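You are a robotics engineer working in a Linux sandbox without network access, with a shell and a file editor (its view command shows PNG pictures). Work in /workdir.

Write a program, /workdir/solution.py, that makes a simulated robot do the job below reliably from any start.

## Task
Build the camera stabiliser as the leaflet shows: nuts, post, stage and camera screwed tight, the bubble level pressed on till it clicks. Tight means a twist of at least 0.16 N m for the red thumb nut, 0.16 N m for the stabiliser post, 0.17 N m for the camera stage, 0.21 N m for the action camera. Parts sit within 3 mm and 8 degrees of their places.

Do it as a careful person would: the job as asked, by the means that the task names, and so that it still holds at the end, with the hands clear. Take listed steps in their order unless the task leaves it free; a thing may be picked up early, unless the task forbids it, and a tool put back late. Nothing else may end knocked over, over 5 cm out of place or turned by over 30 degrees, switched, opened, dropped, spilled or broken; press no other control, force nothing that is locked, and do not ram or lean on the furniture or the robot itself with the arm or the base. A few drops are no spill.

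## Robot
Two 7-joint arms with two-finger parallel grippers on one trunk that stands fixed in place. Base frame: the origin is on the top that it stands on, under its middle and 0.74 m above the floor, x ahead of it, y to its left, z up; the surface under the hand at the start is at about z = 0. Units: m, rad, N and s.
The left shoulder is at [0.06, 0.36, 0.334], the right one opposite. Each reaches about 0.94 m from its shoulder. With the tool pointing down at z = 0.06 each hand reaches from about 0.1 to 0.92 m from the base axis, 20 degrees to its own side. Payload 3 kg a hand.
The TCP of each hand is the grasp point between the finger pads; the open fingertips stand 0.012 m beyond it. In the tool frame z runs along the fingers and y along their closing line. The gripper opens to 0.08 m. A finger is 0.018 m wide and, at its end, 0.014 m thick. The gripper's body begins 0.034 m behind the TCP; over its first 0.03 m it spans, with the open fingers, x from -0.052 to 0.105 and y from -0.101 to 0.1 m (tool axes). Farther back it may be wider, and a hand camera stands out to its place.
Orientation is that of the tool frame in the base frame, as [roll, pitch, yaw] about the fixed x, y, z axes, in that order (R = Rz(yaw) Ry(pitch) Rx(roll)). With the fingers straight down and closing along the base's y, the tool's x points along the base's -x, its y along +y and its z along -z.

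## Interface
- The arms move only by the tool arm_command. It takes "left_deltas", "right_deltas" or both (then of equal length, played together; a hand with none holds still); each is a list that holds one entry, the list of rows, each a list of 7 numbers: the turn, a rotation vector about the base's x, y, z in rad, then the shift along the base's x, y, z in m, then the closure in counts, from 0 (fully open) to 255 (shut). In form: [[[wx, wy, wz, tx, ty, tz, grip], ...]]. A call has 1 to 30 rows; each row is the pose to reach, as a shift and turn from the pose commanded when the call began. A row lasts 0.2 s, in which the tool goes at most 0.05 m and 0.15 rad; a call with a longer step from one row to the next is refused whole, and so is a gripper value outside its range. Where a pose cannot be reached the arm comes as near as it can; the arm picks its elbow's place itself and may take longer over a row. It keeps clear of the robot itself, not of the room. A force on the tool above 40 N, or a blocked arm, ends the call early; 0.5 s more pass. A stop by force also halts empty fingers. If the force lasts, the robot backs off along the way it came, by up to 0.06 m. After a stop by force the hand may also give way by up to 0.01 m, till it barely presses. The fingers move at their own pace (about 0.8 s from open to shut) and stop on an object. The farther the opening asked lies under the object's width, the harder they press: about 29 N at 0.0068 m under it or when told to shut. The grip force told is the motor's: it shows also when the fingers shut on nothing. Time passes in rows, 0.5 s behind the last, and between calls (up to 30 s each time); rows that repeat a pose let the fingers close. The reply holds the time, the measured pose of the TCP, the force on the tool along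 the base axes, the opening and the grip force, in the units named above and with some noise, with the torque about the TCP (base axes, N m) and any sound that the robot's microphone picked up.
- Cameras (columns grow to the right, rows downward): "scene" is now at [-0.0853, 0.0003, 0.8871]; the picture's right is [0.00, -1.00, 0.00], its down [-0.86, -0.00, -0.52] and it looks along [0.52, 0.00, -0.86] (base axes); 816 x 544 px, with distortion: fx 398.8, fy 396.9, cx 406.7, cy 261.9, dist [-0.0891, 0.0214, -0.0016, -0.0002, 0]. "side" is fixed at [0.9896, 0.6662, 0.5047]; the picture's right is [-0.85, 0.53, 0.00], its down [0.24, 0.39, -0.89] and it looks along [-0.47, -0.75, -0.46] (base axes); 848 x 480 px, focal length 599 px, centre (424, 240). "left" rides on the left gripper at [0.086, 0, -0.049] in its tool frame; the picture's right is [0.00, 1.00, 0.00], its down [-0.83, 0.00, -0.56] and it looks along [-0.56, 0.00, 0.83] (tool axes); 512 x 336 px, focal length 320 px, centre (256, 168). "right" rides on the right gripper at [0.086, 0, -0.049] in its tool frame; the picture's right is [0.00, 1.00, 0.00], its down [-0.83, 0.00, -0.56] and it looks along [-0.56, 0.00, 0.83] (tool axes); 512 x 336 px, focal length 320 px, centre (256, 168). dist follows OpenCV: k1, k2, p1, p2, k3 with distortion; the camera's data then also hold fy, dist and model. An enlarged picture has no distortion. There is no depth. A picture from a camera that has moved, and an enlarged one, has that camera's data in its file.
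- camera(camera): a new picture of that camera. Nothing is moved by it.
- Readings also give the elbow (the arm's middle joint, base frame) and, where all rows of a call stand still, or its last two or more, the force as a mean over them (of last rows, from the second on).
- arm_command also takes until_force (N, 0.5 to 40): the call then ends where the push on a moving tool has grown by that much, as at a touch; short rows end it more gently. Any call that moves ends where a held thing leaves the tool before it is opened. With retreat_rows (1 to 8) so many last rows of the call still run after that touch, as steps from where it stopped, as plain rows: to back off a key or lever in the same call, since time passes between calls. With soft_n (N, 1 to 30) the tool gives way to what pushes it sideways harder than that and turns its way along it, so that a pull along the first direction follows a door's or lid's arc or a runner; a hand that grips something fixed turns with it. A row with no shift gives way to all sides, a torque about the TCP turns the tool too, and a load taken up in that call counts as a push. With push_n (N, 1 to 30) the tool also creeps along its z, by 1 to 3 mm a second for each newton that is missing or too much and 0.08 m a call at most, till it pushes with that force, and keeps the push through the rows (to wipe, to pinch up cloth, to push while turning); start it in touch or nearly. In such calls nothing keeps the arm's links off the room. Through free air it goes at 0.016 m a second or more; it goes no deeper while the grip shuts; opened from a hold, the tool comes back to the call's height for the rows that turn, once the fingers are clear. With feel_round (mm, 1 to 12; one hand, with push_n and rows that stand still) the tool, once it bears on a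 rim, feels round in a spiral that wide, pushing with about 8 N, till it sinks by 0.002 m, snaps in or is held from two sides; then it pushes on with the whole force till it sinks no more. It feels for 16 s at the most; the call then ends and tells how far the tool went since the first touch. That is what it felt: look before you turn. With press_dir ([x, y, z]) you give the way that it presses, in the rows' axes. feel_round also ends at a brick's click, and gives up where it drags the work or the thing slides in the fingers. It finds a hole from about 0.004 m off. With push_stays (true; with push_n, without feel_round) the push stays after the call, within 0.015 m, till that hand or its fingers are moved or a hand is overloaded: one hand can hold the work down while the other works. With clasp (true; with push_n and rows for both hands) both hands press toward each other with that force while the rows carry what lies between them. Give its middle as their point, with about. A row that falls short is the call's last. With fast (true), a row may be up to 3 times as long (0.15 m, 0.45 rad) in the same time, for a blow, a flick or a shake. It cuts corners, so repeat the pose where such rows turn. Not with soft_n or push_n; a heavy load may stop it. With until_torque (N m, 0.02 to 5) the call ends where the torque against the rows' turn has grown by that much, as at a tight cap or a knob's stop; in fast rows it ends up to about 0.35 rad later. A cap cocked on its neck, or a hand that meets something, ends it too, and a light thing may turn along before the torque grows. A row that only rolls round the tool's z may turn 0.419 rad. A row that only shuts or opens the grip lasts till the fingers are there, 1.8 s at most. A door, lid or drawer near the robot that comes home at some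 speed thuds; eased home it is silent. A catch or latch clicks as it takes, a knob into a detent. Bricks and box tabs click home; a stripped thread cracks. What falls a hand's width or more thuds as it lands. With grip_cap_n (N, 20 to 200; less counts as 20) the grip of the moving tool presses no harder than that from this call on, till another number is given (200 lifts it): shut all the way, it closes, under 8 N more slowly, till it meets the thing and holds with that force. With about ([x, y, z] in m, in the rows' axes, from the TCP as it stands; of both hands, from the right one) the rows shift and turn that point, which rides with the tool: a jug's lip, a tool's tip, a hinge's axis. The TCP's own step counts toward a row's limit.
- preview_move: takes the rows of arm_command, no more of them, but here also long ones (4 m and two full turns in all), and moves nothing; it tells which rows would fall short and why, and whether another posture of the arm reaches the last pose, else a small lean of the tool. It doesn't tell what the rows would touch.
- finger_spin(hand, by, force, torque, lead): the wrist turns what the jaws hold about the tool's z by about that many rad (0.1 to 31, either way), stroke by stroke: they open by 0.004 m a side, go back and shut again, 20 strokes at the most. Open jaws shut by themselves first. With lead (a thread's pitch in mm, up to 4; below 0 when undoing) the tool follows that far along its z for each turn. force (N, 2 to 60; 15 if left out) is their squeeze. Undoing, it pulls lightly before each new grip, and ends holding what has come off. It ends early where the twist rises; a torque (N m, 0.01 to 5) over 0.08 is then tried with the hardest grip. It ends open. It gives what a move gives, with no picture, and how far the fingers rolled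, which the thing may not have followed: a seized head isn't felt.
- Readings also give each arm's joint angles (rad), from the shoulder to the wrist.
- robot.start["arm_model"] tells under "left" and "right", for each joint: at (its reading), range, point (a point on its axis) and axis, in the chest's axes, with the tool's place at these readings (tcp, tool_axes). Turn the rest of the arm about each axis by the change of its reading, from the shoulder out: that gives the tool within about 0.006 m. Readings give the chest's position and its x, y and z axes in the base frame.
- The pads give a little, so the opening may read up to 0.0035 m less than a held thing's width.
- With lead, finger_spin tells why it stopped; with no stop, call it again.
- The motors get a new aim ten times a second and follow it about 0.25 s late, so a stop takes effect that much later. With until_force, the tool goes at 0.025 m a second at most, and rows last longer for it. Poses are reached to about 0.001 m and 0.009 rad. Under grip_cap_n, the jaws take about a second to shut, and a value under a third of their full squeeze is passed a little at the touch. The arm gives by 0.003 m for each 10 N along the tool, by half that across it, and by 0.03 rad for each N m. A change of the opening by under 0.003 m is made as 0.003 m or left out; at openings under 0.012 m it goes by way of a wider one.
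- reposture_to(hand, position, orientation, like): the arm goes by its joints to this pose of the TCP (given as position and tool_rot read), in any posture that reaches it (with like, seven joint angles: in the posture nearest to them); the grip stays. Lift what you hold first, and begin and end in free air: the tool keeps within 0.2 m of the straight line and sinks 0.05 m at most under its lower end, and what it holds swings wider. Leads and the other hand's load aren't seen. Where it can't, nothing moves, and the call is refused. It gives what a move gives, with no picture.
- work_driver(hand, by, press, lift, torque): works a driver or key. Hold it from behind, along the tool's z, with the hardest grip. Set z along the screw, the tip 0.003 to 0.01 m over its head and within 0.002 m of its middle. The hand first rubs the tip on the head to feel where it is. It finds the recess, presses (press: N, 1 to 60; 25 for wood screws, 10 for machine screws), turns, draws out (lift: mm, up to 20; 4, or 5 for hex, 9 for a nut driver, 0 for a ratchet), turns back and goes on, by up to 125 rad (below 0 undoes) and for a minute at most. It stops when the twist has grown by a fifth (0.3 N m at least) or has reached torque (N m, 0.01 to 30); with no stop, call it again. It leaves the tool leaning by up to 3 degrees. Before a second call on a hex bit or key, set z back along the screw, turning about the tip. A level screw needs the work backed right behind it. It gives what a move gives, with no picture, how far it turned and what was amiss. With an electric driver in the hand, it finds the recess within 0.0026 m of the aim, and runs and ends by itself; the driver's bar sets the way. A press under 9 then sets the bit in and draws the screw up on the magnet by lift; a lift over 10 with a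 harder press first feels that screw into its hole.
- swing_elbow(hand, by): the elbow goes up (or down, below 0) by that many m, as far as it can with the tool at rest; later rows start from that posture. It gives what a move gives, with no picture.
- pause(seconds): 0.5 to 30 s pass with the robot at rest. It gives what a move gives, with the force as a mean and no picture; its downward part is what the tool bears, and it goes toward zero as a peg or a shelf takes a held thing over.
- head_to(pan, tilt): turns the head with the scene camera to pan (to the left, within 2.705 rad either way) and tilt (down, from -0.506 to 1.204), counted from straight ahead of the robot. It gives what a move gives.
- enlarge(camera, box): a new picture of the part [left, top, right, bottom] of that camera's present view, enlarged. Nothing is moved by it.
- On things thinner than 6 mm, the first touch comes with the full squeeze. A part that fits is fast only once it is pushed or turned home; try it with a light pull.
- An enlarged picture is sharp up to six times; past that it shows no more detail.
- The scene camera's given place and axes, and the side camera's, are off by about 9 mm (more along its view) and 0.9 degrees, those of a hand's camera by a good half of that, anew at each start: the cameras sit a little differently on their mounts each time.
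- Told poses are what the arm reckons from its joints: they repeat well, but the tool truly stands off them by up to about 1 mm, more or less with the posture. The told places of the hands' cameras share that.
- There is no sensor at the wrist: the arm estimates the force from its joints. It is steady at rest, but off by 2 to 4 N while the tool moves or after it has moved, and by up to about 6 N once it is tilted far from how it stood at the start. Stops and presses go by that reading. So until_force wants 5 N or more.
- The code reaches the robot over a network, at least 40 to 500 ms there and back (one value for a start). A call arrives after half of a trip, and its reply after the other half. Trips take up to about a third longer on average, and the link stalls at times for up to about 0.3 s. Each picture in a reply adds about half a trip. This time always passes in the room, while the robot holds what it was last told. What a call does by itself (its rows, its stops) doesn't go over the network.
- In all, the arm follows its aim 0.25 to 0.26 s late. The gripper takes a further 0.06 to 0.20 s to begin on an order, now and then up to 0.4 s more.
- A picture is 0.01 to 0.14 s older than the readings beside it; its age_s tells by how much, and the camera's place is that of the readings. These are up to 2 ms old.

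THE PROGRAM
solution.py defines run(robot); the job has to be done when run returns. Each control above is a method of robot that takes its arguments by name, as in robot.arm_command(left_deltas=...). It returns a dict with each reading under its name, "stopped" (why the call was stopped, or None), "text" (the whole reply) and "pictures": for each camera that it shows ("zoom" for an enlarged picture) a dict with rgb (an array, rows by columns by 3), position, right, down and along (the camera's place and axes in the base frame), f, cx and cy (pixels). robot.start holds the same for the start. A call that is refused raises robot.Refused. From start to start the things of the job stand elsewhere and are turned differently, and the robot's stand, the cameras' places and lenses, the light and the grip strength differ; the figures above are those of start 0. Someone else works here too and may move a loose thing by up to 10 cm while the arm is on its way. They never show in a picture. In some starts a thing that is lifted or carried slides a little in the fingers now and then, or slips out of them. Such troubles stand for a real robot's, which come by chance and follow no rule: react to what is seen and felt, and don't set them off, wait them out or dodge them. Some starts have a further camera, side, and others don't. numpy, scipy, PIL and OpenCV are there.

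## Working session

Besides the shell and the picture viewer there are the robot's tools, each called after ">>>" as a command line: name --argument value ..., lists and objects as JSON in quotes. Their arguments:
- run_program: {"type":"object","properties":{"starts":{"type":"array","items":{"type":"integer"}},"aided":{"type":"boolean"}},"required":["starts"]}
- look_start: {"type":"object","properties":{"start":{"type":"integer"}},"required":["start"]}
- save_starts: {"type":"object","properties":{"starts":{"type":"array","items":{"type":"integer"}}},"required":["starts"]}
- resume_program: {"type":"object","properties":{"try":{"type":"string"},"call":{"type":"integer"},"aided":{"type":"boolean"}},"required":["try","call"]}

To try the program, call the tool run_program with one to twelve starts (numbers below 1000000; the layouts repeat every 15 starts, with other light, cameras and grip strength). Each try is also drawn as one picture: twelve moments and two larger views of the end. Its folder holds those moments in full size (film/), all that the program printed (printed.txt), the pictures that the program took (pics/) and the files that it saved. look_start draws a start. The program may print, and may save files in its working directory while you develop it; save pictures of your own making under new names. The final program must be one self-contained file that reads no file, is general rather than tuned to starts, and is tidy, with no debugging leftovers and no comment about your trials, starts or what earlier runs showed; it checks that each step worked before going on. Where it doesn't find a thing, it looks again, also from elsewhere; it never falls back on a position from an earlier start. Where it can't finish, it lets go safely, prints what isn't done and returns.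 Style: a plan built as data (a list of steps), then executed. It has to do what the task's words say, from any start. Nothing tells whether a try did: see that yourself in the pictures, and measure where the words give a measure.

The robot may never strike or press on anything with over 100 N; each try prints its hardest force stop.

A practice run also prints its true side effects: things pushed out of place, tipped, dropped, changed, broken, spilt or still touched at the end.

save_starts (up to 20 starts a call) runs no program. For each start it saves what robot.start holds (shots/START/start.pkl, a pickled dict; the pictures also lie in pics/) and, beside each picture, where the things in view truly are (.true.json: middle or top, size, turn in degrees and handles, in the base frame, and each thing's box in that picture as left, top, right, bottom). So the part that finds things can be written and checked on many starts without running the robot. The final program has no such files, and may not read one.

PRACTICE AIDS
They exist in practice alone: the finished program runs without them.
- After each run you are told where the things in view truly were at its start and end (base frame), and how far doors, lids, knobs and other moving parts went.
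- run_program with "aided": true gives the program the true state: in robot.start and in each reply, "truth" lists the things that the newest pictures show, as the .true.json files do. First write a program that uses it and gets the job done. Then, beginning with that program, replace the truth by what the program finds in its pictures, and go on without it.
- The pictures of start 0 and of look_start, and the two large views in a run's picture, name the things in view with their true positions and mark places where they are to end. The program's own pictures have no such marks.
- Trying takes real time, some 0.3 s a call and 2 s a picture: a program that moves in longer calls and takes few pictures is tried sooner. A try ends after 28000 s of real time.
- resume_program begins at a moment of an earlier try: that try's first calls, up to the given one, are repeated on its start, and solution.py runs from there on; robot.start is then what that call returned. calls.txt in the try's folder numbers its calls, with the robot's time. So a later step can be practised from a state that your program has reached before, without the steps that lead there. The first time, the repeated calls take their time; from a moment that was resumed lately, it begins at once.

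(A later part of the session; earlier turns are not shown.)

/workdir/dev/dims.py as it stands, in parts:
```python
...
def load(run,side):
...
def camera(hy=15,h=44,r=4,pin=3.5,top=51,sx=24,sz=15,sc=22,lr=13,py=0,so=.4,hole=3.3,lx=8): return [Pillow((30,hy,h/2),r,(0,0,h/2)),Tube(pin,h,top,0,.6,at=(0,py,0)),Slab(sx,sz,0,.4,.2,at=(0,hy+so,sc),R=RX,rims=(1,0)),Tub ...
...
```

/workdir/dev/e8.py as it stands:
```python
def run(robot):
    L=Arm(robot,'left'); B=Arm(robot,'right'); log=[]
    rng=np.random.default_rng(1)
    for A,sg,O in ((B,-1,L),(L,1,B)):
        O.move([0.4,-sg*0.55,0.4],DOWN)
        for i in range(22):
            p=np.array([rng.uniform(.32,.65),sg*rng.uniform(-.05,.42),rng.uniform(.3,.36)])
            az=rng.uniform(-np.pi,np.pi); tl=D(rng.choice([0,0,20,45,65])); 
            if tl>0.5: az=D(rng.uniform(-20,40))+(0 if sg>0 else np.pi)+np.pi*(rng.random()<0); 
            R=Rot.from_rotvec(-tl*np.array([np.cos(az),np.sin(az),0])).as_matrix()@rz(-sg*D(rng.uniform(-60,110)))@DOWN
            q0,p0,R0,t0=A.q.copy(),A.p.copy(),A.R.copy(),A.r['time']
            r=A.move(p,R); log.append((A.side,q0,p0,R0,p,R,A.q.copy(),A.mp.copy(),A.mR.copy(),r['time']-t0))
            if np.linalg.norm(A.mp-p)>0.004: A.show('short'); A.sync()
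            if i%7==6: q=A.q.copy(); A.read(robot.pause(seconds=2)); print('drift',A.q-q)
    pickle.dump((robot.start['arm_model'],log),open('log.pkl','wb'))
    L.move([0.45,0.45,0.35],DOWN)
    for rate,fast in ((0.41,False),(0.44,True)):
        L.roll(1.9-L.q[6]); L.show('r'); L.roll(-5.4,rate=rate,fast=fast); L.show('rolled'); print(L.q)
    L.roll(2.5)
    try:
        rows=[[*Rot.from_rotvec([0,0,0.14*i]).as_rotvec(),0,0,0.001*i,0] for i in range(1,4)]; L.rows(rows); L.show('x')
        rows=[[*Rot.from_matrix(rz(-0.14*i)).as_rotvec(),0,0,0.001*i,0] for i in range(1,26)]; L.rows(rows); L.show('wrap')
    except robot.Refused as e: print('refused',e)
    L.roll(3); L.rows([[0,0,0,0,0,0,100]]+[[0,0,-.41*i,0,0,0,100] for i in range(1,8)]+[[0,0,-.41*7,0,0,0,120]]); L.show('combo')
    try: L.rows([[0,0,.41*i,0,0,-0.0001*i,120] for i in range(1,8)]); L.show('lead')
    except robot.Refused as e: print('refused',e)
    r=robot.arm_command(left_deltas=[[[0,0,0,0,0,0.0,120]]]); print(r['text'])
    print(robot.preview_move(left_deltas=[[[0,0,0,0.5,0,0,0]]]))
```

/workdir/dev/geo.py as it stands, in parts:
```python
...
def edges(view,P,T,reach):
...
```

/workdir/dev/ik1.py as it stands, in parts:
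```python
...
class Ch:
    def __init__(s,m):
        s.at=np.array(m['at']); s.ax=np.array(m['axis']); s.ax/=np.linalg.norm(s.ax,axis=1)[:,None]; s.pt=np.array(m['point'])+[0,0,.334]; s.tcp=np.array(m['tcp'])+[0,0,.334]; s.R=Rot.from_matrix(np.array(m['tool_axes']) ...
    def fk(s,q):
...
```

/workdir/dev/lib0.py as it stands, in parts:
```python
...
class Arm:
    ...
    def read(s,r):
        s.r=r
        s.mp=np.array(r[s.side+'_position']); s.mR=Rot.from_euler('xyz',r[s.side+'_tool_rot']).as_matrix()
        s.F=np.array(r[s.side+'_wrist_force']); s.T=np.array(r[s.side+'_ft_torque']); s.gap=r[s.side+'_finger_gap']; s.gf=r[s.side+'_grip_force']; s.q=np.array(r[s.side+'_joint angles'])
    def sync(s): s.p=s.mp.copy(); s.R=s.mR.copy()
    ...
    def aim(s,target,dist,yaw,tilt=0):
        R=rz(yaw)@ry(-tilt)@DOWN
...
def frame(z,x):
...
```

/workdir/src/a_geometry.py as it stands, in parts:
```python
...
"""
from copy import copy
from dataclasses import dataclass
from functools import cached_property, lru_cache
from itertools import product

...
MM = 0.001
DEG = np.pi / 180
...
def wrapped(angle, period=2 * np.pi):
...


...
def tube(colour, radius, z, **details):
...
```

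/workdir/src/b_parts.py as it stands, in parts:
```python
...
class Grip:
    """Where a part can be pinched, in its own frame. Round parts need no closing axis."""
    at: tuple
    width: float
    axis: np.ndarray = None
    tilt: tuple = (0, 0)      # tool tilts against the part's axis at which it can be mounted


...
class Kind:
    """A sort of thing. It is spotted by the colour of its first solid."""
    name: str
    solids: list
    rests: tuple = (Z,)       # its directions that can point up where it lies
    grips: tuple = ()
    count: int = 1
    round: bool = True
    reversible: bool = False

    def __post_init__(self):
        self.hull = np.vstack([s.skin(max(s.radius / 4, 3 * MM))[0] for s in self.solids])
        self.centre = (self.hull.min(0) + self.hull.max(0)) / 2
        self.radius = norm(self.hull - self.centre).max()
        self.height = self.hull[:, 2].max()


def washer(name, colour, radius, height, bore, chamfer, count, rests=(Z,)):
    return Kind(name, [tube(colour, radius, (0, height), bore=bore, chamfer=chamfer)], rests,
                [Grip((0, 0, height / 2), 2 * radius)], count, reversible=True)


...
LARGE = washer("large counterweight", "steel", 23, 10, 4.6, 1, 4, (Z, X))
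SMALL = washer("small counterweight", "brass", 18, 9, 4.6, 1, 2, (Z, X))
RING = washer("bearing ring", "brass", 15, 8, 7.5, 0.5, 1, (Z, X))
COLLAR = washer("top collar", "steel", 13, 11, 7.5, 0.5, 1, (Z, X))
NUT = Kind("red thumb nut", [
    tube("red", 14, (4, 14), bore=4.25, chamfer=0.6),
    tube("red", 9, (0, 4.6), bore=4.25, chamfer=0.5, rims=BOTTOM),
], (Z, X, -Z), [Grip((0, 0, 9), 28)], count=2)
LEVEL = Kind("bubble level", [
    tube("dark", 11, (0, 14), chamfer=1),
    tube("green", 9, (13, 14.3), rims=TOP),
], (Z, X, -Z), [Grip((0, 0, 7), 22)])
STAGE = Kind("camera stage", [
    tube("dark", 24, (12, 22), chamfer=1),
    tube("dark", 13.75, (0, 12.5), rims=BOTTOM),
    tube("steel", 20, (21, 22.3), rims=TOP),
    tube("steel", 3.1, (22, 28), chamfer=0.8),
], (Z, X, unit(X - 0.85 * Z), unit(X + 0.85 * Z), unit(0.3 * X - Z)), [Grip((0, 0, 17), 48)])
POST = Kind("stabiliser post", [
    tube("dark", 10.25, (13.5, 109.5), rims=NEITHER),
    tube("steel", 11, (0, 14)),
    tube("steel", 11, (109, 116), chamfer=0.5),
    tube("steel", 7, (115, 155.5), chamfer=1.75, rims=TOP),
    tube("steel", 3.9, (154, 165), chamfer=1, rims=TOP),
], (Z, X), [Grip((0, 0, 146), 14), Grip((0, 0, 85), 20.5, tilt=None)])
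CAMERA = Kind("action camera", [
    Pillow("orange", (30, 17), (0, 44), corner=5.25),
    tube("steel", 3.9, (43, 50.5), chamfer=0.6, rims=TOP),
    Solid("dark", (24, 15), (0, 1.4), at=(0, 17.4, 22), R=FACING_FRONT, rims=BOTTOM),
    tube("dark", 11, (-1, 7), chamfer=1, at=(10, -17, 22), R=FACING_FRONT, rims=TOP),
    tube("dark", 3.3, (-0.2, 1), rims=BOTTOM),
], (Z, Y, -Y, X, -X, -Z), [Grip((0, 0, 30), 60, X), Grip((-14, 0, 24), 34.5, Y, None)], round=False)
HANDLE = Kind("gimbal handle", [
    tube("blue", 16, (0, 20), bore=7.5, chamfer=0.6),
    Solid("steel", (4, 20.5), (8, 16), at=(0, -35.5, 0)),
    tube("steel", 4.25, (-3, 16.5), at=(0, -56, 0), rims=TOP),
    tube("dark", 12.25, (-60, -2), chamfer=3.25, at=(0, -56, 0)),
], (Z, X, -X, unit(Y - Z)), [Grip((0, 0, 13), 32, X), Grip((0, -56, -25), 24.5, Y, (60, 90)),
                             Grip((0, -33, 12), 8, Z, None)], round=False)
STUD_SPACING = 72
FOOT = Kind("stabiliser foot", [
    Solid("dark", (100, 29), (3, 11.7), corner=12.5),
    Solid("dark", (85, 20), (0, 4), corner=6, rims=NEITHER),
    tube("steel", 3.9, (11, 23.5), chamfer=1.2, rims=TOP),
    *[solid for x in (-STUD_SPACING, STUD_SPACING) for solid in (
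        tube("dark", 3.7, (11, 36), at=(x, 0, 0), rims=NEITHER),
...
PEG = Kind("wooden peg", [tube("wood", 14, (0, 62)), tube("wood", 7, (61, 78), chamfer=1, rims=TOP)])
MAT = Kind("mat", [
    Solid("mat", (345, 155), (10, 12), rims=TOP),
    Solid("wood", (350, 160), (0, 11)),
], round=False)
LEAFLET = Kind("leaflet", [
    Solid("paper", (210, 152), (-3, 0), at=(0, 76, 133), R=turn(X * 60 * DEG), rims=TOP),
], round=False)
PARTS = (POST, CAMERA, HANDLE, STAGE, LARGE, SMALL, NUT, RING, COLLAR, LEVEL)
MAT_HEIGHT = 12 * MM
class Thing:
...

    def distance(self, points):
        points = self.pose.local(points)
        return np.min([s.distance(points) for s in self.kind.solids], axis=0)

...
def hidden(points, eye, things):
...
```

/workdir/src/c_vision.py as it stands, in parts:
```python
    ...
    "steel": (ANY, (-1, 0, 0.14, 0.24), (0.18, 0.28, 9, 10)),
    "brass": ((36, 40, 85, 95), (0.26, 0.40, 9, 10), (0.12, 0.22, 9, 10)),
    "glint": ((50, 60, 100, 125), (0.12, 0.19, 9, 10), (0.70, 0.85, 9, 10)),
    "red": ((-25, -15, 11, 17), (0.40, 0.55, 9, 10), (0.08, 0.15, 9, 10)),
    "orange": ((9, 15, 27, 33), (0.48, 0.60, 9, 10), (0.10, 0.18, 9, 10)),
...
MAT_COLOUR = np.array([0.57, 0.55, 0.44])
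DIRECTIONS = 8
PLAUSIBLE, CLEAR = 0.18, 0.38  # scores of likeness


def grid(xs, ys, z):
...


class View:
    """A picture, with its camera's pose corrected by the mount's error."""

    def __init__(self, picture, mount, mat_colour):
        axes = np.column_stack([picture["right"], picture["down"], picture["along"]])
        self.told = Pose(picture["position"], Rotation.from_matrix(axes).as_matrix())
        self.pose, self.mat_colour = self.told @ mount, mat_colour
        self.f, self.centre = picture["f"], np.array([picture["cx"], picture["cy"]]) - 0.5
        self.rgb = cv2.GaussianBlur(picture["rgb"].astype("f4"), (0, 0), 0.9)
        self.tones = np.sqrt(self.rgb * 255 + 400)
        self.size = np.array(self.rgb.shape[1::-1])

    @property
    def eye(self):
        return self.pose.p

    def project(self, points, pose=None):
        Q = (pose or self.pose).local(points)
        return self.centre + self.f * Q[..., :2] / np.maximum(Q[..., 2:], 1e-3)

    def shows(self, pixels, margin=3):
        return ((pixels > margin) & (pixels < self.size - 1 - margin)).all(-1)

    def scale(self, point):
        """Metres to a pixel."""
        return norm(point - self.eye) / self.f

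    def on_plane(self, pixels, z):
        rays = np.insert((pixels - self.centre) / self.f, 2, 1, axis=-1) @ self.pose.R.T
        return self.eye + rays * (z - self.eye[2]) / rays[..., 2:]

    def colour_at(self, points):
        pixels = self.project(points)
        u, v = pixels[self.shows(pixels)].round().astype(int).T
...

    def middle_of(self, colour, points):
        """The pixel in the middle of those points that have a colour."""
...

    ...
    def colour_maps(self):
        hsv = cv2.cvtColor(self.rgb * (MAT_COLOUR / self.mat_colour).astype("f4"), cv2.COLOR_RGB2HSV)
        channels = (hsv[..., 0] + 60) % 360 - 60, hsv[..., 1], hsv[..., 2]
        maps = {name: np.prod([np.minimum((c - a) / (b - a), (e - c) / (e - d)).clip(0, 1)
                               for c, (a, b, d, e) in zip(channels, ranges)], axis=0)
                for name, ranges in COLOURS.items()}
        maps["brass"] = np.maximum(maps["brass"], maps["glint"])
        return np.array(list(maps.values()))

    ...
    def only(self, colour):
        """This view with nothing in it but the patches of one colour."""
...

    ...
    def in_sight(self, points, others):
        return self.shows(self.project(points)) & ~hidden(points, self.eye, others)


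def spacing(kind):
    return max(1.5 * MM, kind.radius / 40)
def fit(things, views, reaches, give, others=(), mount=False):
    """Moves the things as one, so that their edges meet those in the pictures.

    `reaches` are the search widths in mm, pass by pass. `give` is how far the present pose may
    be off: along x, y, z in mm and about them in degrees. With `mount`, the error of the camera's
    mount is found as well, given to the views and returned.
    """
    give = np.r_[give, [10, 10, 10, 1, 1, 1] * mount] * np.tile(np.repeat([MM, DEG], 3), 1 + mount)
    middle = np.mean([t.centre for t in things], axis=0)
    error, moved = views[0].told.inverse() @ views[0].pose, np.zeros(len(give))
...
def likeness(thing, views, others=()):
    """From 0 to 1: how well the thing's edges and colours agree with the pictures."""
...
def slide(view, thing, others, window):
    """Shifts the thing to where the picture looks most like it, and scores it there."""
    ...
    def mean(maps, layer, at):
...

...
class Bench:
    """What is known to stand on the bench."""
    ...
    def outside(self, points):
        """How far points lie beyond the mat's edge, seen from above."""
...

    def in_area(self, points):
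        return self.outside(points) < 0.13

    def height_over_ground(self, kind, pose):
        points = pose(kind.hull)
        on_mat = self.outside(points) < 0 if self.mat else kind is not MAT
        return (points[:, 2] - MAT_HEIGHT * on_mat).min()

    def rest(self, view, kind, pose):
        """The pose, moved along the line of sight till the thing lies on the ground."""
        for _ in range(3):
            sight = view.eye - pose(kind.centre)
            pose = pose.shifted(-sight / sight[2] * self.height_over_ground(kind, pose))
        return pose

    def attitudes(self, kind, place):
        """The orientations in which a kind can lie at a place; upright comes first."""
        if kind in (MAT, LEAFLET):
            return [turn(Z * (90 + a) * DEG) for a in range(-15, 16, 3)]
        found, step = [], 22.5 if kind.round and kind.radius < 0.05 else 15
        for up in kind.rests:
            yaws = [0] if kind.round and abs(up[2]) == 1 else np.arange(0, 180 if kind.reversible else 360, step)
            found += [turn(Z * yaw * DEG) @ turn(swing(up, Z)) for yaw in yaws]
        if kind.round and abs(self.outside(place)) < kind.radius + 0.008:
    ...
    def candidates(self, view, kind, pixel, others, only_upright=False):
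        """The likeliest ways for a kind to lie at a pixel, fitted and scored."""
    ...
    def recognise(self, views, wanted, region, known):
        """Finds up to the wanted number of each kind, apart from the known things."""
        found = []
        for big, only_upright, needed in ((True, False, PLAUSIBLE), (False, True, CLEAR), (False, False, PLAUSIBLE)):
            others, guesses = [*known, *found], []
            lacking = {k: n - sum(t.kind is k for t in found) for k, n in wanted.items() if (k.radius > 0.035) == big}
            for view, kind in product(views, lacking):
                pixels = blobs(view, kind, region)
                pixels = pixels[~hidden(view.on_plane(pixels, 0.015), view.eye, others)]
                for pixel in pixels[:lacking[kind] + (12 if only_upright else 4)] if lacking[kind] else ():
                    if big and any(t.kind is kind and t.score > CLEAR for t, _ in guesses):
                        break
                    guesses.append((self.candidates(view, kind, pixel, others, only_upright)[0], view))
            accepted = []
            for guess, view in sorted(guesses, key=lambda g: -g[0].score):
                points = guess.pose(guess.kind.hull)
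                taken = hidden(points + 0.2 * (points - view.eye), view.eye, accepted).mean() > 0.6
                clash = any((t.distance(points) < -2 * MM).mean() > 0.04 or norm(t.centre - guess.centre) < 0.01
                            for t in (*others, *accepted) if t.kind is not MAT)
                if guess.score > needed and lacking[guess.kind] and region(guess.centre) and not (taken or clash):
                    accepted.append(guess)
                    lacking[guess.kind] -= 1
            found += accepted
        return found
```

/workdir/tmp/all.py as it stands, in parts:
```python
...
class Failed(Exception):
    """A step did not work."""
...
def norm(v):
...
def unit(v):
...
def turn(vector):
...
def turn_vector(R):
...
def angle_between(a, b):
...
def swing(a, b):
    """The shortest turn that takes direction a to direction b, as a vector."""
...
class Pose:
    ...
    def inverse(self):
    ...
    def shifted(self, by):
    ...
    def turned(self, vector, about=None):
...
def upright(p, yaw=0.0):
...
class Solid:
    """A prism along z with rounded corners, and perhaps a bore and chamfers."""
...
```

```bash
cd /workdir; python - <<'E'
import re
p='src/c_vision.py'; s=open(p).read()
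s=s.replace('''    "brass": ((36, 40, 85, 95), (0.26, 0.40, 9, 10), (0.12, 0.22, 9, 10)),
''','''    "brass": ((36, 40, 85, 95), (0.26, 0.40, 9, 10), (0.12, 0.22, 9, 10)),
    "dull brass": ((30, 34, 85, 95), (0.62, 0.72, 9, 10), (0.12, 0.22, 9, 10)),
''')
s=s.replace('''maps["brass"] = np.maximum(maps["brass"], maps["glint"])''','''maps["brass"] = np.max([maps["brass"], maps["dull brass"], maps["glint"]], axis=0)''')
s=s.replace('''    def __init__(self, picture, mount, mat_colour):
        axes = np.column_stack([picture["right"], picture["down"], picture["along"]])
        self.told = Pose(picture["position"], Rotation.from_matrix(axes).as_matrix())
        self.pose, self.mat_colour = self.told @ mount, mat_colour
''','''    def __init__(self, picture, mount, mat_colour):
        self.told = camera_pose(picture)
        self.pose, self.mat_colour = self.told @ mount, mat_colour
        self.in_the_way = []
''')
s=s.replace('''class View:
''','''def camera_pose(picture):
    axes = np.column_stack([picture["right"], picture["down"], picture["along"]])
    return Pose(picture["position"], Rotation.from_matrix(axes).as_matrix())


class View:
''')
s=s.replace("~hidden(points, self.eye, others)\n\n\ndef spacing","~hidden(points, self.eye, [*others, *self.in_the_way])\n\n\ndef spacing")
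s=s.replace("pixels[:lacking[kind] + (12 if only_upright else 4)]","pixels[:lacking[kind] + (4 if big else 10)]")
s=s.replace('''    def in_area(self, points):
        return self.outside(points) < 0.13
''','''    def in_area(self, points):
        return self.outside(points) < 0.16

    def apart_from(self, *things):
        return [t for t in self.things if t not in things]

    def is_clear(self, spheres, margin, close_to=()):
        """Whether spheres keep a margin; near some things, and then the ground, a hair is enough."""
        centres, radii = spheres[:, :3], spheres[:, 3]
        if (centres[:, 2] - radii).min() < (HAIR if close_to else margin):
            return False
        for thing in self.things:
            needed = radii + (HAIR if close_to and thing in (self.mat, *close_to) else margin)
            near = (norm(centres - thing.centre) < thing.kind.radius + needed) & (centres[:, 2] < thing.top + needed)
            if near.any() and (thing.distance(centres[near]) < needed[near]).any():
                return False
        return True

    def intrusion(self, spheres):
        """How far spheres reach into the clutter that may lie to the left and right of the mat."""
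        beyond = np.abs(self.mat.pose.local(spheres[:, :3])[:, 0]) - MAT.solids[1].half[0] - 0.07
        return max(0.0, (np.minimum(beyond, 0.11 - spheres[:, 2]) + spheres[:, 3]).max())
''')
s=s.replace("PLAUSIBLE, CLEAR = 0.18, 0.38  # scores of likeness\n","PLAUSIBLE, CLEAR = 0.18, 0.38  # scores of likeness\nHAIR, CLOSE, WIDE = 1.2 * MM, 4 * MM, 18 * MM  # margins to obstacles\n")
open(p,'w').write(s)
p='src/b_parts.py'; s=open(p).read()
s=s.replace('''    def distance(self, points):
        points = self.pose.local(points)
        return np.min(''','''    @property
    def hull(self):
        return self.pose(self.kind.hull)

    @property
    def top(self):
        return self.pose.p[2] + (self.kind.hull @ self.pose.R[2]).max()

    def moved(self, motion):
        return Thing(self.kind, motion @ self.pose, self.score)

    def distance(self, points):
        points = self.pose.local(points)
        return np.min(''')
s=s.replace('''PARTS = (POST''','''FINGER = Kind("finger", [
    Solid("dark", (9.7, 8), (-8, 12.7), at=(0, 7.5, 0)),
    Solid("dark", (11, 13), (-34, -8), at=(0, 12.5, 0)),
], round=False)
PARTS = (POST''')
open(p,'w').write(s)
E
cat > src/d_arm.py <<'E'
# ---------------------------------------------------------------------------- the robot

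FULL_GAP, FINGERTIP, PALM = 0.08, 0.012, 0.034
DOWN = np.diag([-1.0, 1.0, -1.0])
ROW_SHIFT, ROW_TURN, ROW_ROLL, MOST_ROWS = 0.045, 0.14, 0.41, 30
REST_POSTURE = [-0.35, -0.52, -0.32, 2.48, -0.17, 1.15, 0.03]
SAFE_HEIGHT = 0.38


@lru_cache(maxsize=None)
def hand_spheres(gap_mm):
    """Spheres that fill the hand: rows of x, y, z and radius in the tool's frame."""
    rows = []
    for side, z in product((1, -1), (10, 4, -2, -8, -15, -22, -29)):
        thickness = 14 + 0.28 * (10 - z)
        rows += [(x, side * (gap_mm / 2 + y), z, 2) for x in (-7, 7) for y in (2, thickness - 2)]
        rows += [(0, side * (gap_mm + thickness) / 2, min(z, 5), 7)]
    rows += [(x, y, -47, 13) for x in (-9, 9) for y in np.linspace(-89, 89, 16)]
    rows += [(0, y, z, 30) for z in (-66, -84) for y in np.linspace(-73, 73, 9)]
    rows += [(-38, y, z, 16) for y in (-8, 8) for z in (-63, -74)]
    rows += [(94, 0, -62, 21), (74, 0, -75, 15), (55, 0, -86, 15), (36, 0, -93, 15)]
    rows += [(0, y, -132, 32) for y in (-60, 60)] + [(0, 0, z, 50) for z in range(-130, -290, -30)]
    return np.array(rows) * MM


def placed(spheres, poses):
    return np.vstack([np.c_[pose(spheres[:, :3]), spheres[:, 3]] for pose in poses])


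def hand_at(pose, gap):
    return placed(hand_spheres(round(gap / MM)), [pose])


def lean_and_roll(a, b):
    """The turn from a to b, split into a swing of the z axis and a roll about it."""
    lean = swing(a.axis, b.axis)
    return lean, turn_vector(b.R @ (turn(lean) @ a.R).T) @ b.axis


def line(a, b, shift=ROW_SHIFT, angle=ROW_TURN, winding=0):
    """Evenly spaced poses after a, up to b, with so many more whole rolls on the way."""
    lean, roll = lean_and_roll(a, b)
    roll += winding * 2 * np.pi
    count = int(max(norm(b.p - a.p) / shift, np.hypot(norm(lean), roll) / angle)) + 1
    return [Pose(a.p + (b.p - a.p) * s, turn(lean * s) @ turn(a.axis * roll * s) @ a.R)
            for s in np.arange(1, count + 1) / count]


def raised(pose, height):
    return pose.shifted(Z * max(0.0, height - pose.p[2]))


class Chain:
    """The kinematics of an arm."""

    def __init__(self, model, chest):
        self.zero, self.range = np.array(model["at"]), np.array(model["range"])
        self.points, self.axes = chest(model["point"]), unit(np.array(model["axis"])) @ chest.R.T
        self.tool = chest @ Pose(model["tcp"], Rotation.from_matrix(np.transpose(model["tool_axes"])).as_matrix())

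    def forward(self, q):
        """The tool's pose, and a point on each joint's axis with its direction."""
        link, points, axes = Pose(), [], []
        for point, axis, angle in zip(self.points, self.axes, q - self.zero):
            points.append(link(point))
            axes.append(link.R @ axis)
            R = turn(axis * angle)
            link = link @ Pose(point - R @ point, R)
        return link @ self.tool, np.array(points), np.array(axes)

    def follow(self, q, poses):
        """The last posture and the spheres that the forearm sweeps; no posture if out of reach."""
        swept = []
        for pose in poses:
            before = q
            for _ in range(2):
                tool, points, axes = self.forward(q)
                J = np.vstack([np.cross(axes, tool.p - points).T, axes.T])
                miss = np.r_[pose.p - tool.p, cv2.Rodrigues(pose.R @ tool.R.T)[0].ravel()]
                q = q + J.T @ np.linalg.solve(J @ J.T + 1e-6 * np.eye(6), miss)
            at_limit = (q < self.range[:, 0] + 0.08) & (q < before) | (q > self.range[:, 1] - 0.08) & (q > before)
            if at_limit.any() or q[3] < min(0.7, before[3]) or np.abs(q - before).max() > 0.4:
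                return None, None
            forearm = np.linspace(points[3], points[5], 6)
            swept += [forearm + 0.04 * axes[5], forearm - 0.04 * axes[5], points[6:]]
        return q, np.insert(np.vstack(swept), 3, 0.06, axis=1)


class Course:
    """A motion that is played through on the models. It is false once it has met an obstacle."""

    def __init__(self, arm, gap=None):
        self.arm, self.pose, self.q, self.load = arm, arm.pose, arm.q, arm.load
        self.gap, self.rows, self.in_reach = gap or arm.gap, [], True

    def __bool__(self):
        return self.q is not None

    def but(self, **changes):
        course = copy(self)
        vars(course).update(changes)
        return course

    def is_clear(self, poses, margin, close_to=()):
        spheres = hand_spheres(round(self.gap / MM))
        if self.load and not close_to:
            hull = self.load.hull[::len(self.load.kind.hull) // 80 + 1]
            spheres = np.vstack([spheres, np.insert(hull, 3, MM, axis=1)])
        return self.arm.bench.is_clear(placed(spheres, poses), margin, close_to)

    def straight(self, goal, margin=CLOSE, close_to=(), winding=0):
        if not (self and self.is_clear([goal], margin, close_to)
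                and self.is_clear(line(self.pose, goal, 0.01, 0.08, winding), margin, close_to)):
            return self.but(q=None)
        rows = line(self.pose, goal, winding=winding)
        q, forearm = self.arm.chain.follow(self.q, rows)
        if q is None or not self.arm.bench.is_clear(forearm, margin):
            return self.but(q=None, in_reach=q is not None)
        return self.but(pose=goal, q=q, rows=[*self.rows, *rows, goal])

    def travel(self, goal, margin=WIDE):
        """Up, across and down, as low as the things on the way allow."""
        if not self or not self.is_clear([goal], CLOSE):
            return self.but(q=None)
        for winding in (0, -np.sign(lean_and_roll(self.pose, goal)[1])):
            lowest = min(self.pose.p[2], goal.p[2])
            for height in np.arange(lowest, max(lowest, SAFE_HEIGHT) + 0.05, 0.04):
                up, over = raised(self.pose, height), raised(goal, height)
                course = self.straight(up, HAIR) if height > self.pose.p[2] else self
                course = course.straight(over, margin, winding=winding)
                course = course.straight(goal) if height > goal.p[2] else course
                if course:
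                    return course
                if not course.in_reach:
                    break
        return self.but(q=None)

    def roll_room(self, sense):
        """How far the wrist can still roll, anticlockwise (1) or clockwise (-1) seen from above."""
        rising = int(sense * self.arm.chain.forward(self.q)[2][6, 2] > 0)
        return max(0.0, abs(self.arm.chain.range[6, rising] - self.q[6]) - 0.15)


class Camera:
    def __init__(self, robot, name, bench):
        self.robot, self.name, self.bench = robot, name, bench
        picture = robot.start["pictures"][name]
        self.f, self.size = picture["f"], np.array(picture["rgb"].shape[1::-1])
        self.centre = np.array([picture["cx"], picture["cy"]])
        self.mount, self.mat_colour = Pose(), MAT_COLOUR * 255

    def snap(self, told, points):
        """An enlarged view of some points, from the camera's told pose."""
        local = (told @ self.mount).local(points)
        pixels = np.clip(self.centre + self.f * local[:, :2] / np.maximum(local[:, 2:], 0.01), 0, self.size)
        half = self.size / 2 * np.clip((np.ptp(pixels, axis=0) / self.size).max(), 1 / 6, 1)
        middle = np.clip((pixels.min(0) + pixels.max(0)) / 2, half, self.size - half)
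        box = np.r_[middle - half, middle + half].round().astype(int).tolist()
        view = View(self.robot.enlarge(camera=self.name, box=box)["pictures"]["zoom"], self.mount, self.mat_colour)
        return view

    def balance(self, view):
        """Takes the mat's colour from a view that shows enough of it."""
        pixels = np.array(list(product(np.linspace(0.05, 0.95, 16), repeat=2))) * view.size
        points = view.on_plane(pixels, MAT_HEIGHT + MM)
        bare = (self.bench.outside(points) < -0.015) & view.in_sight(points, self.bench.things)
        if bare.mean() > 0.25:
            view.mat_colour = self.mat_colour = view.colour_at(points[bare])
        return view


class Arm:
    def __init__(self, robot, side, bench):
        self.robot, self.side, self.bench, start = robot, side, bench, robot.start
        chest = Pose(start["chest position"], np.transpose(start["chest axes"]))
        self.chain = Chain(start["arm_model"][side], chest)
        self.shoulder = self.chain.points[1]
        self.read(start)
        self.aim, self.closure = self.pose, 0.0  # what was last commanded
        self.load = None                         # the held part, in the tool's frame
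        self.camera, self.calibrated = Camera(robot, side, bench), False
        self.lens = self.pose.inverse() @ camera_pose(start["pictures"][side])
        outward = np.sign(self.shoulder[1])
        self.berth = Pose(self.shoulder * (1, 1, 0) + (0.3, 0.26 * outward, 0.36), turn(Z * 0.6 * outward) @ DOWN)

    def read(self, reply):
        def own(name):
            return np.array(reply[f"{self.side}_{name}"])

        self.pose = Pose(own("position"), Rotation.from_euler("xyz", own("tool_rot")).as_matrix())
        self.q, self.gap = own("joint angles"), float(own("finger_gap"))
        self.force, self.torque = own("wrist_force"), own("ft_torque")
        self.text = reply["text"]

    def follow(self, poses, **options):
        """Sends poses as rows. Returns why the arm was stopped, if it was."""
        for first in range(0, len(poses), MOST_ROWS):
            chunk = poses[first:first + MOST_ROWS]
            rows = [[*turn_vector(pose.R @ self.aim.R.T).tolist(), *(pose.p - self.aim.p).tolist(), self.closure]
                    for pose in chunk]
            reply = self.robot.arm_command(**{f"{self.side}_deltas": [rows]}, **options)
            self.read(reply)
            self.aim = self.pose if reply["stopped"] or "push_n" in options else chunk[-1]
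            if self.load and self.gap < 0.004:
                name, self.load = self.load.kind.name, None
                raise Failed(f"the {name} slipped out of the fingers")
            if reply["stopped"]:
                return reply["stopped"]
        return None

    def go(self, goal, shift=ROW_SHIFT, **options):
        return self.follow(line(self.aim, goal, shift), **options)

    def run(self, course):
        if not course:
            raise Failed("found no free way")
        if not self.load:
            self.closure = closure_for(course.gap)
        self.aim = self.pose
        if self.follow(course.rows) or norm(self.pose.p - course.pose.p) > 0.006:
            raise Failed("the arm was held up on its way")

    def settle(self, goal, tip=(0, 0, 0)):
        """Goes to a pose in free air, and corrects it till a point of the tool is there."""
        self.go(goal, 0.02)
        for _ in range(3):
            if norm(self.pose(tip) - goal(tip)) < 0.25 * MM:
                break
            self.aim = self.pose
            self.go(goal)

    def set_gap(self, gap):
        self.closure = closure_for(gap)
        self.follow([self.aim])

    def roll(self, angle, rate=ROW_ROLL, sink=0.0, about=None, **options):
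        """Turns about the upright through a point, or through the tool, and sinks meanwhile."""
        about = self.aim.p if about is None else about
        if norm((about - self.aim.p)[:2]) > 0.1 * MM or angle_between(self.aim.axis, -Z) > DEG:
            rate = min(rate, ROW_TURN)
        count = int(abs(angle) / rate) + 1
        return self.follow([self.aim.turned(Z * angle * s, about).shifted(-Z * sink * s)
                            for s in np.arange(1, count + 1) / count], **options)

    def snap(self, points):
        view = self.camera.snap(self.pose @ self.lens, points)
        view.tool = view.told @ self.lens.inverse()
        view.in_the_way = [Thing(FINGER, view.tool @ upright(Y * side * self.gap / 2, np.arccos(side)))
                           for side in (1, -1)]
        return self.camera.balance(view)

    def park(self):
        """Takes the hand out of the head camera's view and the other arm's way."""
        if norm(self.pose.p - self.berth.p) > 0.01:
            self.aim = self.pose
            inward = unit((self.shoulder - self.pose.p) * (1, 1, 0))
            beyond_reach = max(0.0, norm((self.shoulder - self.pose.p)[:2]) - 0.65)
            self.go(raised(self.pose, SAFE_HEIGHT - 0.1))
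            self.go(raised(self.pose, SAFE_HEIGHT).shifted(inward * beyond_reach))
            angles = Rotation.from_matrix(self.berth.R).as_euler("xyz")
            self.read(self.robot.reposture_to(hand=self.side, position=self.berth.p.tolist(),
                                              orientation=angles.tolist(), like=REST_POSTURE))
            self.aim = self.pose


def closure_for(gap):
    return float(np.clip(255 * (1 - gap / FULL_GAP), 0, 255))

E
```

```text
(no output)
```

```bash
cd /workdir; python - <<'E'
p='src/b_parts.py'; s=open(p).read()
s=s.replace('''    tilt: tuple = (0, 0)      # tool tilts against the part's axis at which it can be mounted
''','''    tilt: tuple = (0, 1)      # tilts of the tool against the part's axis at which it can be mounted
''')
s=s.replace('''    reversible: bool = False

''','''    reversible: bool = False
    ready: tuple = (Z,)       # those rests from which it can be taken and mounted
    steady: float = 30        # degrees from which it falls back onto its base

''')
s=s.replace("[Grip((0, 0, height / 2), 2 * radius)], count, reversible=True)","[Grip((0, 0, height / 2), 2 * radius)], count, reversible=True, ready=(Z, -Z))")
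s=s.replace("[Grip((0, 0, 17), 48)])","[Grip((0, 0, 17), 48)], steady=25)")
s=s.replace("Grip((0, 0, 85), 20.5, tilt=None)])","Grip((0, 0, 85), 20.5, tilt=None)], steady=3)")
s=s.replace("Grip((-14, 0, 24), 34.5, Y, None)], round=False)","Grip((-14, 0, 24), 34.5, Y, None)],\n    round=False, steady=11)")
s=s.replace("Y, (60, 90)),\n                             Grip((0, -33, 12), 8, Z, None)], round=False)","Y, (55, 96)),\n                             Grip((0, -33, 12), 8, Z, None)], round=False, ready=(X, -X), steady=15)")
s=s.replace('''MAT = Kind("mat"''','''PIN = Kind("pin that the post stood on", [tube("steel", 4, (0, 12))])
MAT = Kind("mat"''')
open(p,'w').write(s)
E
cat > src/e_grasps.py <<'E'
# ---------------------------------------------------------------------------- taking and laying down

BACK_OFF = 0.055


@dataclass
class Grasp:
    pose: Pose
    gap: float
    width: float
    load: Thing               # the part in the tool's frame
    margin: float
    cost: float

    @property
    def before(self):
        return self.pose.shifted(-self.pose.axis * BACK_OFF)


def tool_axes(thing, grip):
    """The orientations in which the fingers can close on a grip."""
    axis = thing.pose.axis
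    if grip.axis is None:
        level = unit(swing(Z, axis)) if abs(axis[2]) < 0.999 else thing.pose.R[:, 0]
        closings = [turn(axis * a * DEG) @ level for a in range(0, 360, 15)]
    else:
        closings = [sign * thing.pose.R @ grip.axis for sign in (1, -1)]
    for y in closings:
        if abs(y[2]) < 0.6:
            down = unit(y * y[2] - Z)
            leans = range(-60, 61, 10) if abs(y[2]) < 0.1 or grip.axis is not None else [0]
            for z in [turn(y * a * DEG) @ down for a in leans] + [-axis] * bool(abs(y @ axis) < 0.01 and axis[2] > 0.5):
                yield np.column_stack([np.cross(y, z), y, z])


def grasps(bench, thing, to_mount):
    """The free ways to take a thing, the best first; `to_mount` keeps those it can be mounted with."""
    found = []
    for grip in thing.kind.grips:
        for R in tool_axes(thing, grip):
            tilt = angle_between(R[:, 2], -thing.pose.axis) / DEG
            if to_mount and not (grip.tilt and grip.tilt[0] <= tilt <= grip.tilt[1]):
                continue
            for shallow, play in product((0, 3, 5, 7, 8.5, 9.5, 10.5), (14, 8)):
                if tilt < 1 and grip.at[2] + shallow < FINGERTIP / MM + 1.2:
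                    continue
                pose = Pose(thing.pose(np.array(grip.at) * MM) - R[:, 2] * shallow * MM, R)
                gap = min(FULL_GAP, (grip.width + play) * MM)
                if not bench.is_clear(hand_at(pose, gap), CLOSE, [thing]):
                    continue
                swept = np.vstack([hand_at(pose.shifted(-R[:, 2] * d), gap) for d in np.linspace(0, BACK_OFF, 7)])
                margin = next((m for m in (WIDE, 0.01, CLOSE) if bench.is_clear(swept, m, [thing])), None)
                if margin:
                    cost = (0.5 * angle_between(R[:, 2], -Z) + abs(R[2, 1]) + 0.03 * shallow + 0.03 * (14 - play)
                            + 50 * (WIDE - margin) + 20 * bench.intrusion(swept))
                    load = thing.moved(pose.inverse())
                    found.append(Grasp(pose, gap, grip.width * MM, load, margin, cost))
                    break
    return sorted(found, key=lambda g: g.cost)


def landings(load, R, gap):
    """Ways to lay a held part down over the origin: (how far from mountable it then is, tool pose)."""
    kind, found = load.kind, []
    spins = [turn(Z * a * DEG) for a in range(0, 360, 15 if kind.round else 360)]
    for up in {tuple((spin @ rest).round(6)) for rest in (*kind.ready, *kind.rests) for spin in spins}:
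        full = swing(R @ load.pose.R @ up, Z)
        to_go = min(angle_between(np.array(up), ready) for ready in kind.ready)
        for left in np.arange(0, kind.steady + 1 if to_go < DEG else 1, 5) * DEG if norm(full) < 2 else ():
            tool = Pose(R=turn(full * max(0.0, 1 - left / max(norm(full), 1e-6))) @ R)
            part, hand = load.moved(tool), hand_at(tool, gap)
            low_part, low_hand = part.hull[:, 2].min(), (hand[:, 2] - hand[:, 3]).min()
            if low_hand > low_part - 0.5 * MM:
                floor = min(low_part - 0.5 * MM, low_hand - 2 * MM)
                found.append((3 * to_go + 2 * left + 0.1 * norm(full), tool.shifted(-np.r_[part.centre[:2], floor])))
                break
    return sorted(found, key=lambda f: f[0])


def free_spots(bench, kind, wanted):
    """Bare places on the mat, well apart; those with much room and near the wanted one come first."""
    x, y = MAT.solids[1].half[:2] - kind.radius - 0.015
    spots = bench.mat.pose(grid((-x, x, 0.015), (-y, y, 0.015), MAT_HEIGHT))
    room = np.min([t.distance(spots + Z * min(t.top - 0.02, 0.09)) - (0.07 if t.top > 0.08 else 0)
                   for t in bench.apart_from(bench.mat)], axis=0) - kind.radius
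    chosen = []
    for spot in spots[np.argsort(0.12 * norm(spots - wanted) - np.minimum(room, 0.05))]:
        if len(chosen) < 12 and all(norm(spot - other) > 0.05 for other in chosen):
            chosen.append(spot)
    return chosen

E
cat > src/f_job.py <<'E'
# ---------------------------------------------------------------------------- the job

THREAD_PITCH = 1.25 * MM
HOVER = 0.03
TOUCH, PRESS = 8, 30          # N
SNUG = 0.35                   # N m


def around(point, radius):
    return point + radius * np.vstack([np.eye(3), -np.eye(3)])


class Eyes:
    """Finds things and keeps the model of the bench up to date."""

    def __init__(self, robot, bench, arms):
        self.robot, self.bench, self.arms = robot, bench, arms
        self.head, self.head_pose = Camera(robot, "scene", bench), None
        self.dismissed = []

    def from_head(self, centre, width):
        return self.head.snap(self.head_pose, centre + np.outer((-0.5, 0.5), Y * width))

    def halves(self):
        return [self.from_head(self.bench.mat.pose.p * (0.93, 1, 0) + Y * y, 0.74) for y in (-0.21, 0.21)]

    def first_survey(self):
        """Finds the mat, the foot and the leaflet, and tunes the head camera on the mat's edges."""
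        bench = self.bench
        for arm in self.arms:
            arm.park()
        self.robot.head_to(pan=0, tilt=1.0)
        self.head_pose = camera_pose(self.robot.camera(camera="scene")["pictures"]["scene"])
        wide = self.from_head(X * 0.42, 1.3)
        wide.mat_colour = self.head.mat_colour = wide.colour_at(grid((0.4, 0.6, 0.02), (-0.2, 0.2, 0.02), 0))
        ahead = grid((0.3, 0.7, 0.01), (-0.55, 0.55, 0.01), 0)
        bench.mat = bench.candidates(wide, MAT, wide.middle_of("mat", ahead), [])[0]
        halves = self.halves()
        sheet = Thing(Kind("sheet", MAT.solids[:1]), bench.mat.pose)
        self.head.mount = fit([sheet], [v.only("mat") for v in halves], (40, 25, 15, 8, 4, 3),
                              (30, 30, 0, 0, 0, 5), mount=True)
        bench.mat.pose = sheet.pose
        for view in (wide, *halves):
            view.pose = view.told @ self.head.mount
        between_arms = grid((0.1, 0.3, 0.005), (-0.27, 0.27, 0.005), 0.14)
        bench.fixtures = bench.candidates(wide, LEAFLET, wide.middle_of("paper", between_arms), [])[:1]
        self.find_foot(wide, halves)
        for thing in bench.recognise(halves, {PEG: 1, **{k: k.count for k in PARTS}}, bench.in_area, bench.things):
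            (bench.fixtures if thing.kind is PEG else bench.loose).append(thing)

    def find_foot(self, wide, halves):
        bench = self.bench
        found = bench.recognise([wide], {FOOT: 1}, bench.in_area, [bench.mat, *bench.fixtures])
        if not found:
            raise Failed("the foot is not to be seen")
        fit(found, halves, (3, 2, 2), (10, 10, 0, 0, 0, 2))
        pose = upright(found[0].pose.p, np.pi / 2 + wrapped(found[0].pose.yaw - np.pi / 2, np.pi))
        if not bench.built:
            bench.built = [Thing(FOOT, pose)]
        motion = pose @ bench.foot.pose.inverse()
        for thing in bench.built:
            thing.pose = motion @ thing.pose

    def lacking(self):
        there = [t.kind for t in (*self.bench.built, *self.bench.loose)]
        return {kind: kind.count - there.count(kind) for kind in PARTS if kind.count > there.count(kind)}

    def unsearched(self, points):
        return self.bench.in_area(points) & np.all([norm((points - p)[..., :2]) > 0.015 for p in self.dismissed], 0)

    def survey(self):
        """Looks the whole bench over again with the head camera."""
        bench = self.bench
        for arm in self.arms:
            arm.park()
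        halves = self.halves()
        if likeness(bench.foot, halves, bench.built[1:]) < CLEAR:
            self.find_foot(self.from_head(bench.mat.pose.p, 1.1), halves)
        bench.loose = [t for t in bench.loose if likeness(t, halves, bench.apart_from(t)) > CLEAR]
        bench.loose += bench.recognise(halves, self.lacking(), self.unsearched, bench.things)

    def search(self, kind):
        """Sweeps the bench with the hand cameras till a part of this kind turns up."""
        bench = self.bench
        for y, x in product(np.linspace(-0.42, 0.42, 7), (-0.13, 0.11)):
            place = bench.mat.pose((y, x, MAT_HEIGHT))
            arm = self.take(self.nearest_arms(place)[0])
            try:
                view = self.look(arm, around(place, 0.16), 0.32)
            except Failed:
                continue
            bench.loose += bench.recognise([view], self.lacking(), self.unsearched, bench.things)
            if any(t.kind is kind for t in bench.loose):
                return

    def nearest_arms(self, point):
        return sorted(self.arms, key=lambda arm: norm(arm.shoulder - point))

    def take(self, arm):
        """Clears the field for one arm, and tunes its camera if that is still to do."""
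        for other in self.arms:
            if other is not arm:
                other.park()
        if not arm.calibrated:
            self.calibrate(arm)
        return arm

    def look(self, arm, points, distance, thing=None, unlike=None, lean=0, margin=WIDE):
        """Brings the hand camera to where it sees the points, or a thing among them, and takes a view."""
        centre = (points.min(0) + points.max(0)) / 2
        sights = thing.hull[::7] if thing else centre + (points - centre) * 0.1 + Z * 0.02
        others = self.bench.apart_from(thing, self.bench.mat)
        options = []
        for yaw, farther, tip in product(np.arange(0, 360, 30) * DEG, (0, 0.05, 0.11, 0.18), {lean, 20, -15}):
            R = turn(Z * yaw) @ turn(-Y * tip * DEG) @ DOWN
            pose = Pose(centre - R @ arm.lens(Z * (distance + farther)), R)
            if Course(arm).is_clear([pose], margin):
                cost = 6 * farther + 0.02 * abs(tip - lean) + 0.1 * abs(lean_and_roll(arm.pose, pose)[1])
                cost += 0.15 * abs(wrapped(yaw)) + 4 * hidden(sights, pose(arm.lens.p), others).mean()
                if unlike:
                    cost += 2 * max(0.0, 0.8 - angle_between(unlike.pose.axis, R @ arm.lens.axis))
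                options.append((cost, pose))
        for _, pose in sorted(options, key=lambda o: o[0])[:40]:
            course = Course(arm, FULL_GAP).travel(pose, margin)
            if course:
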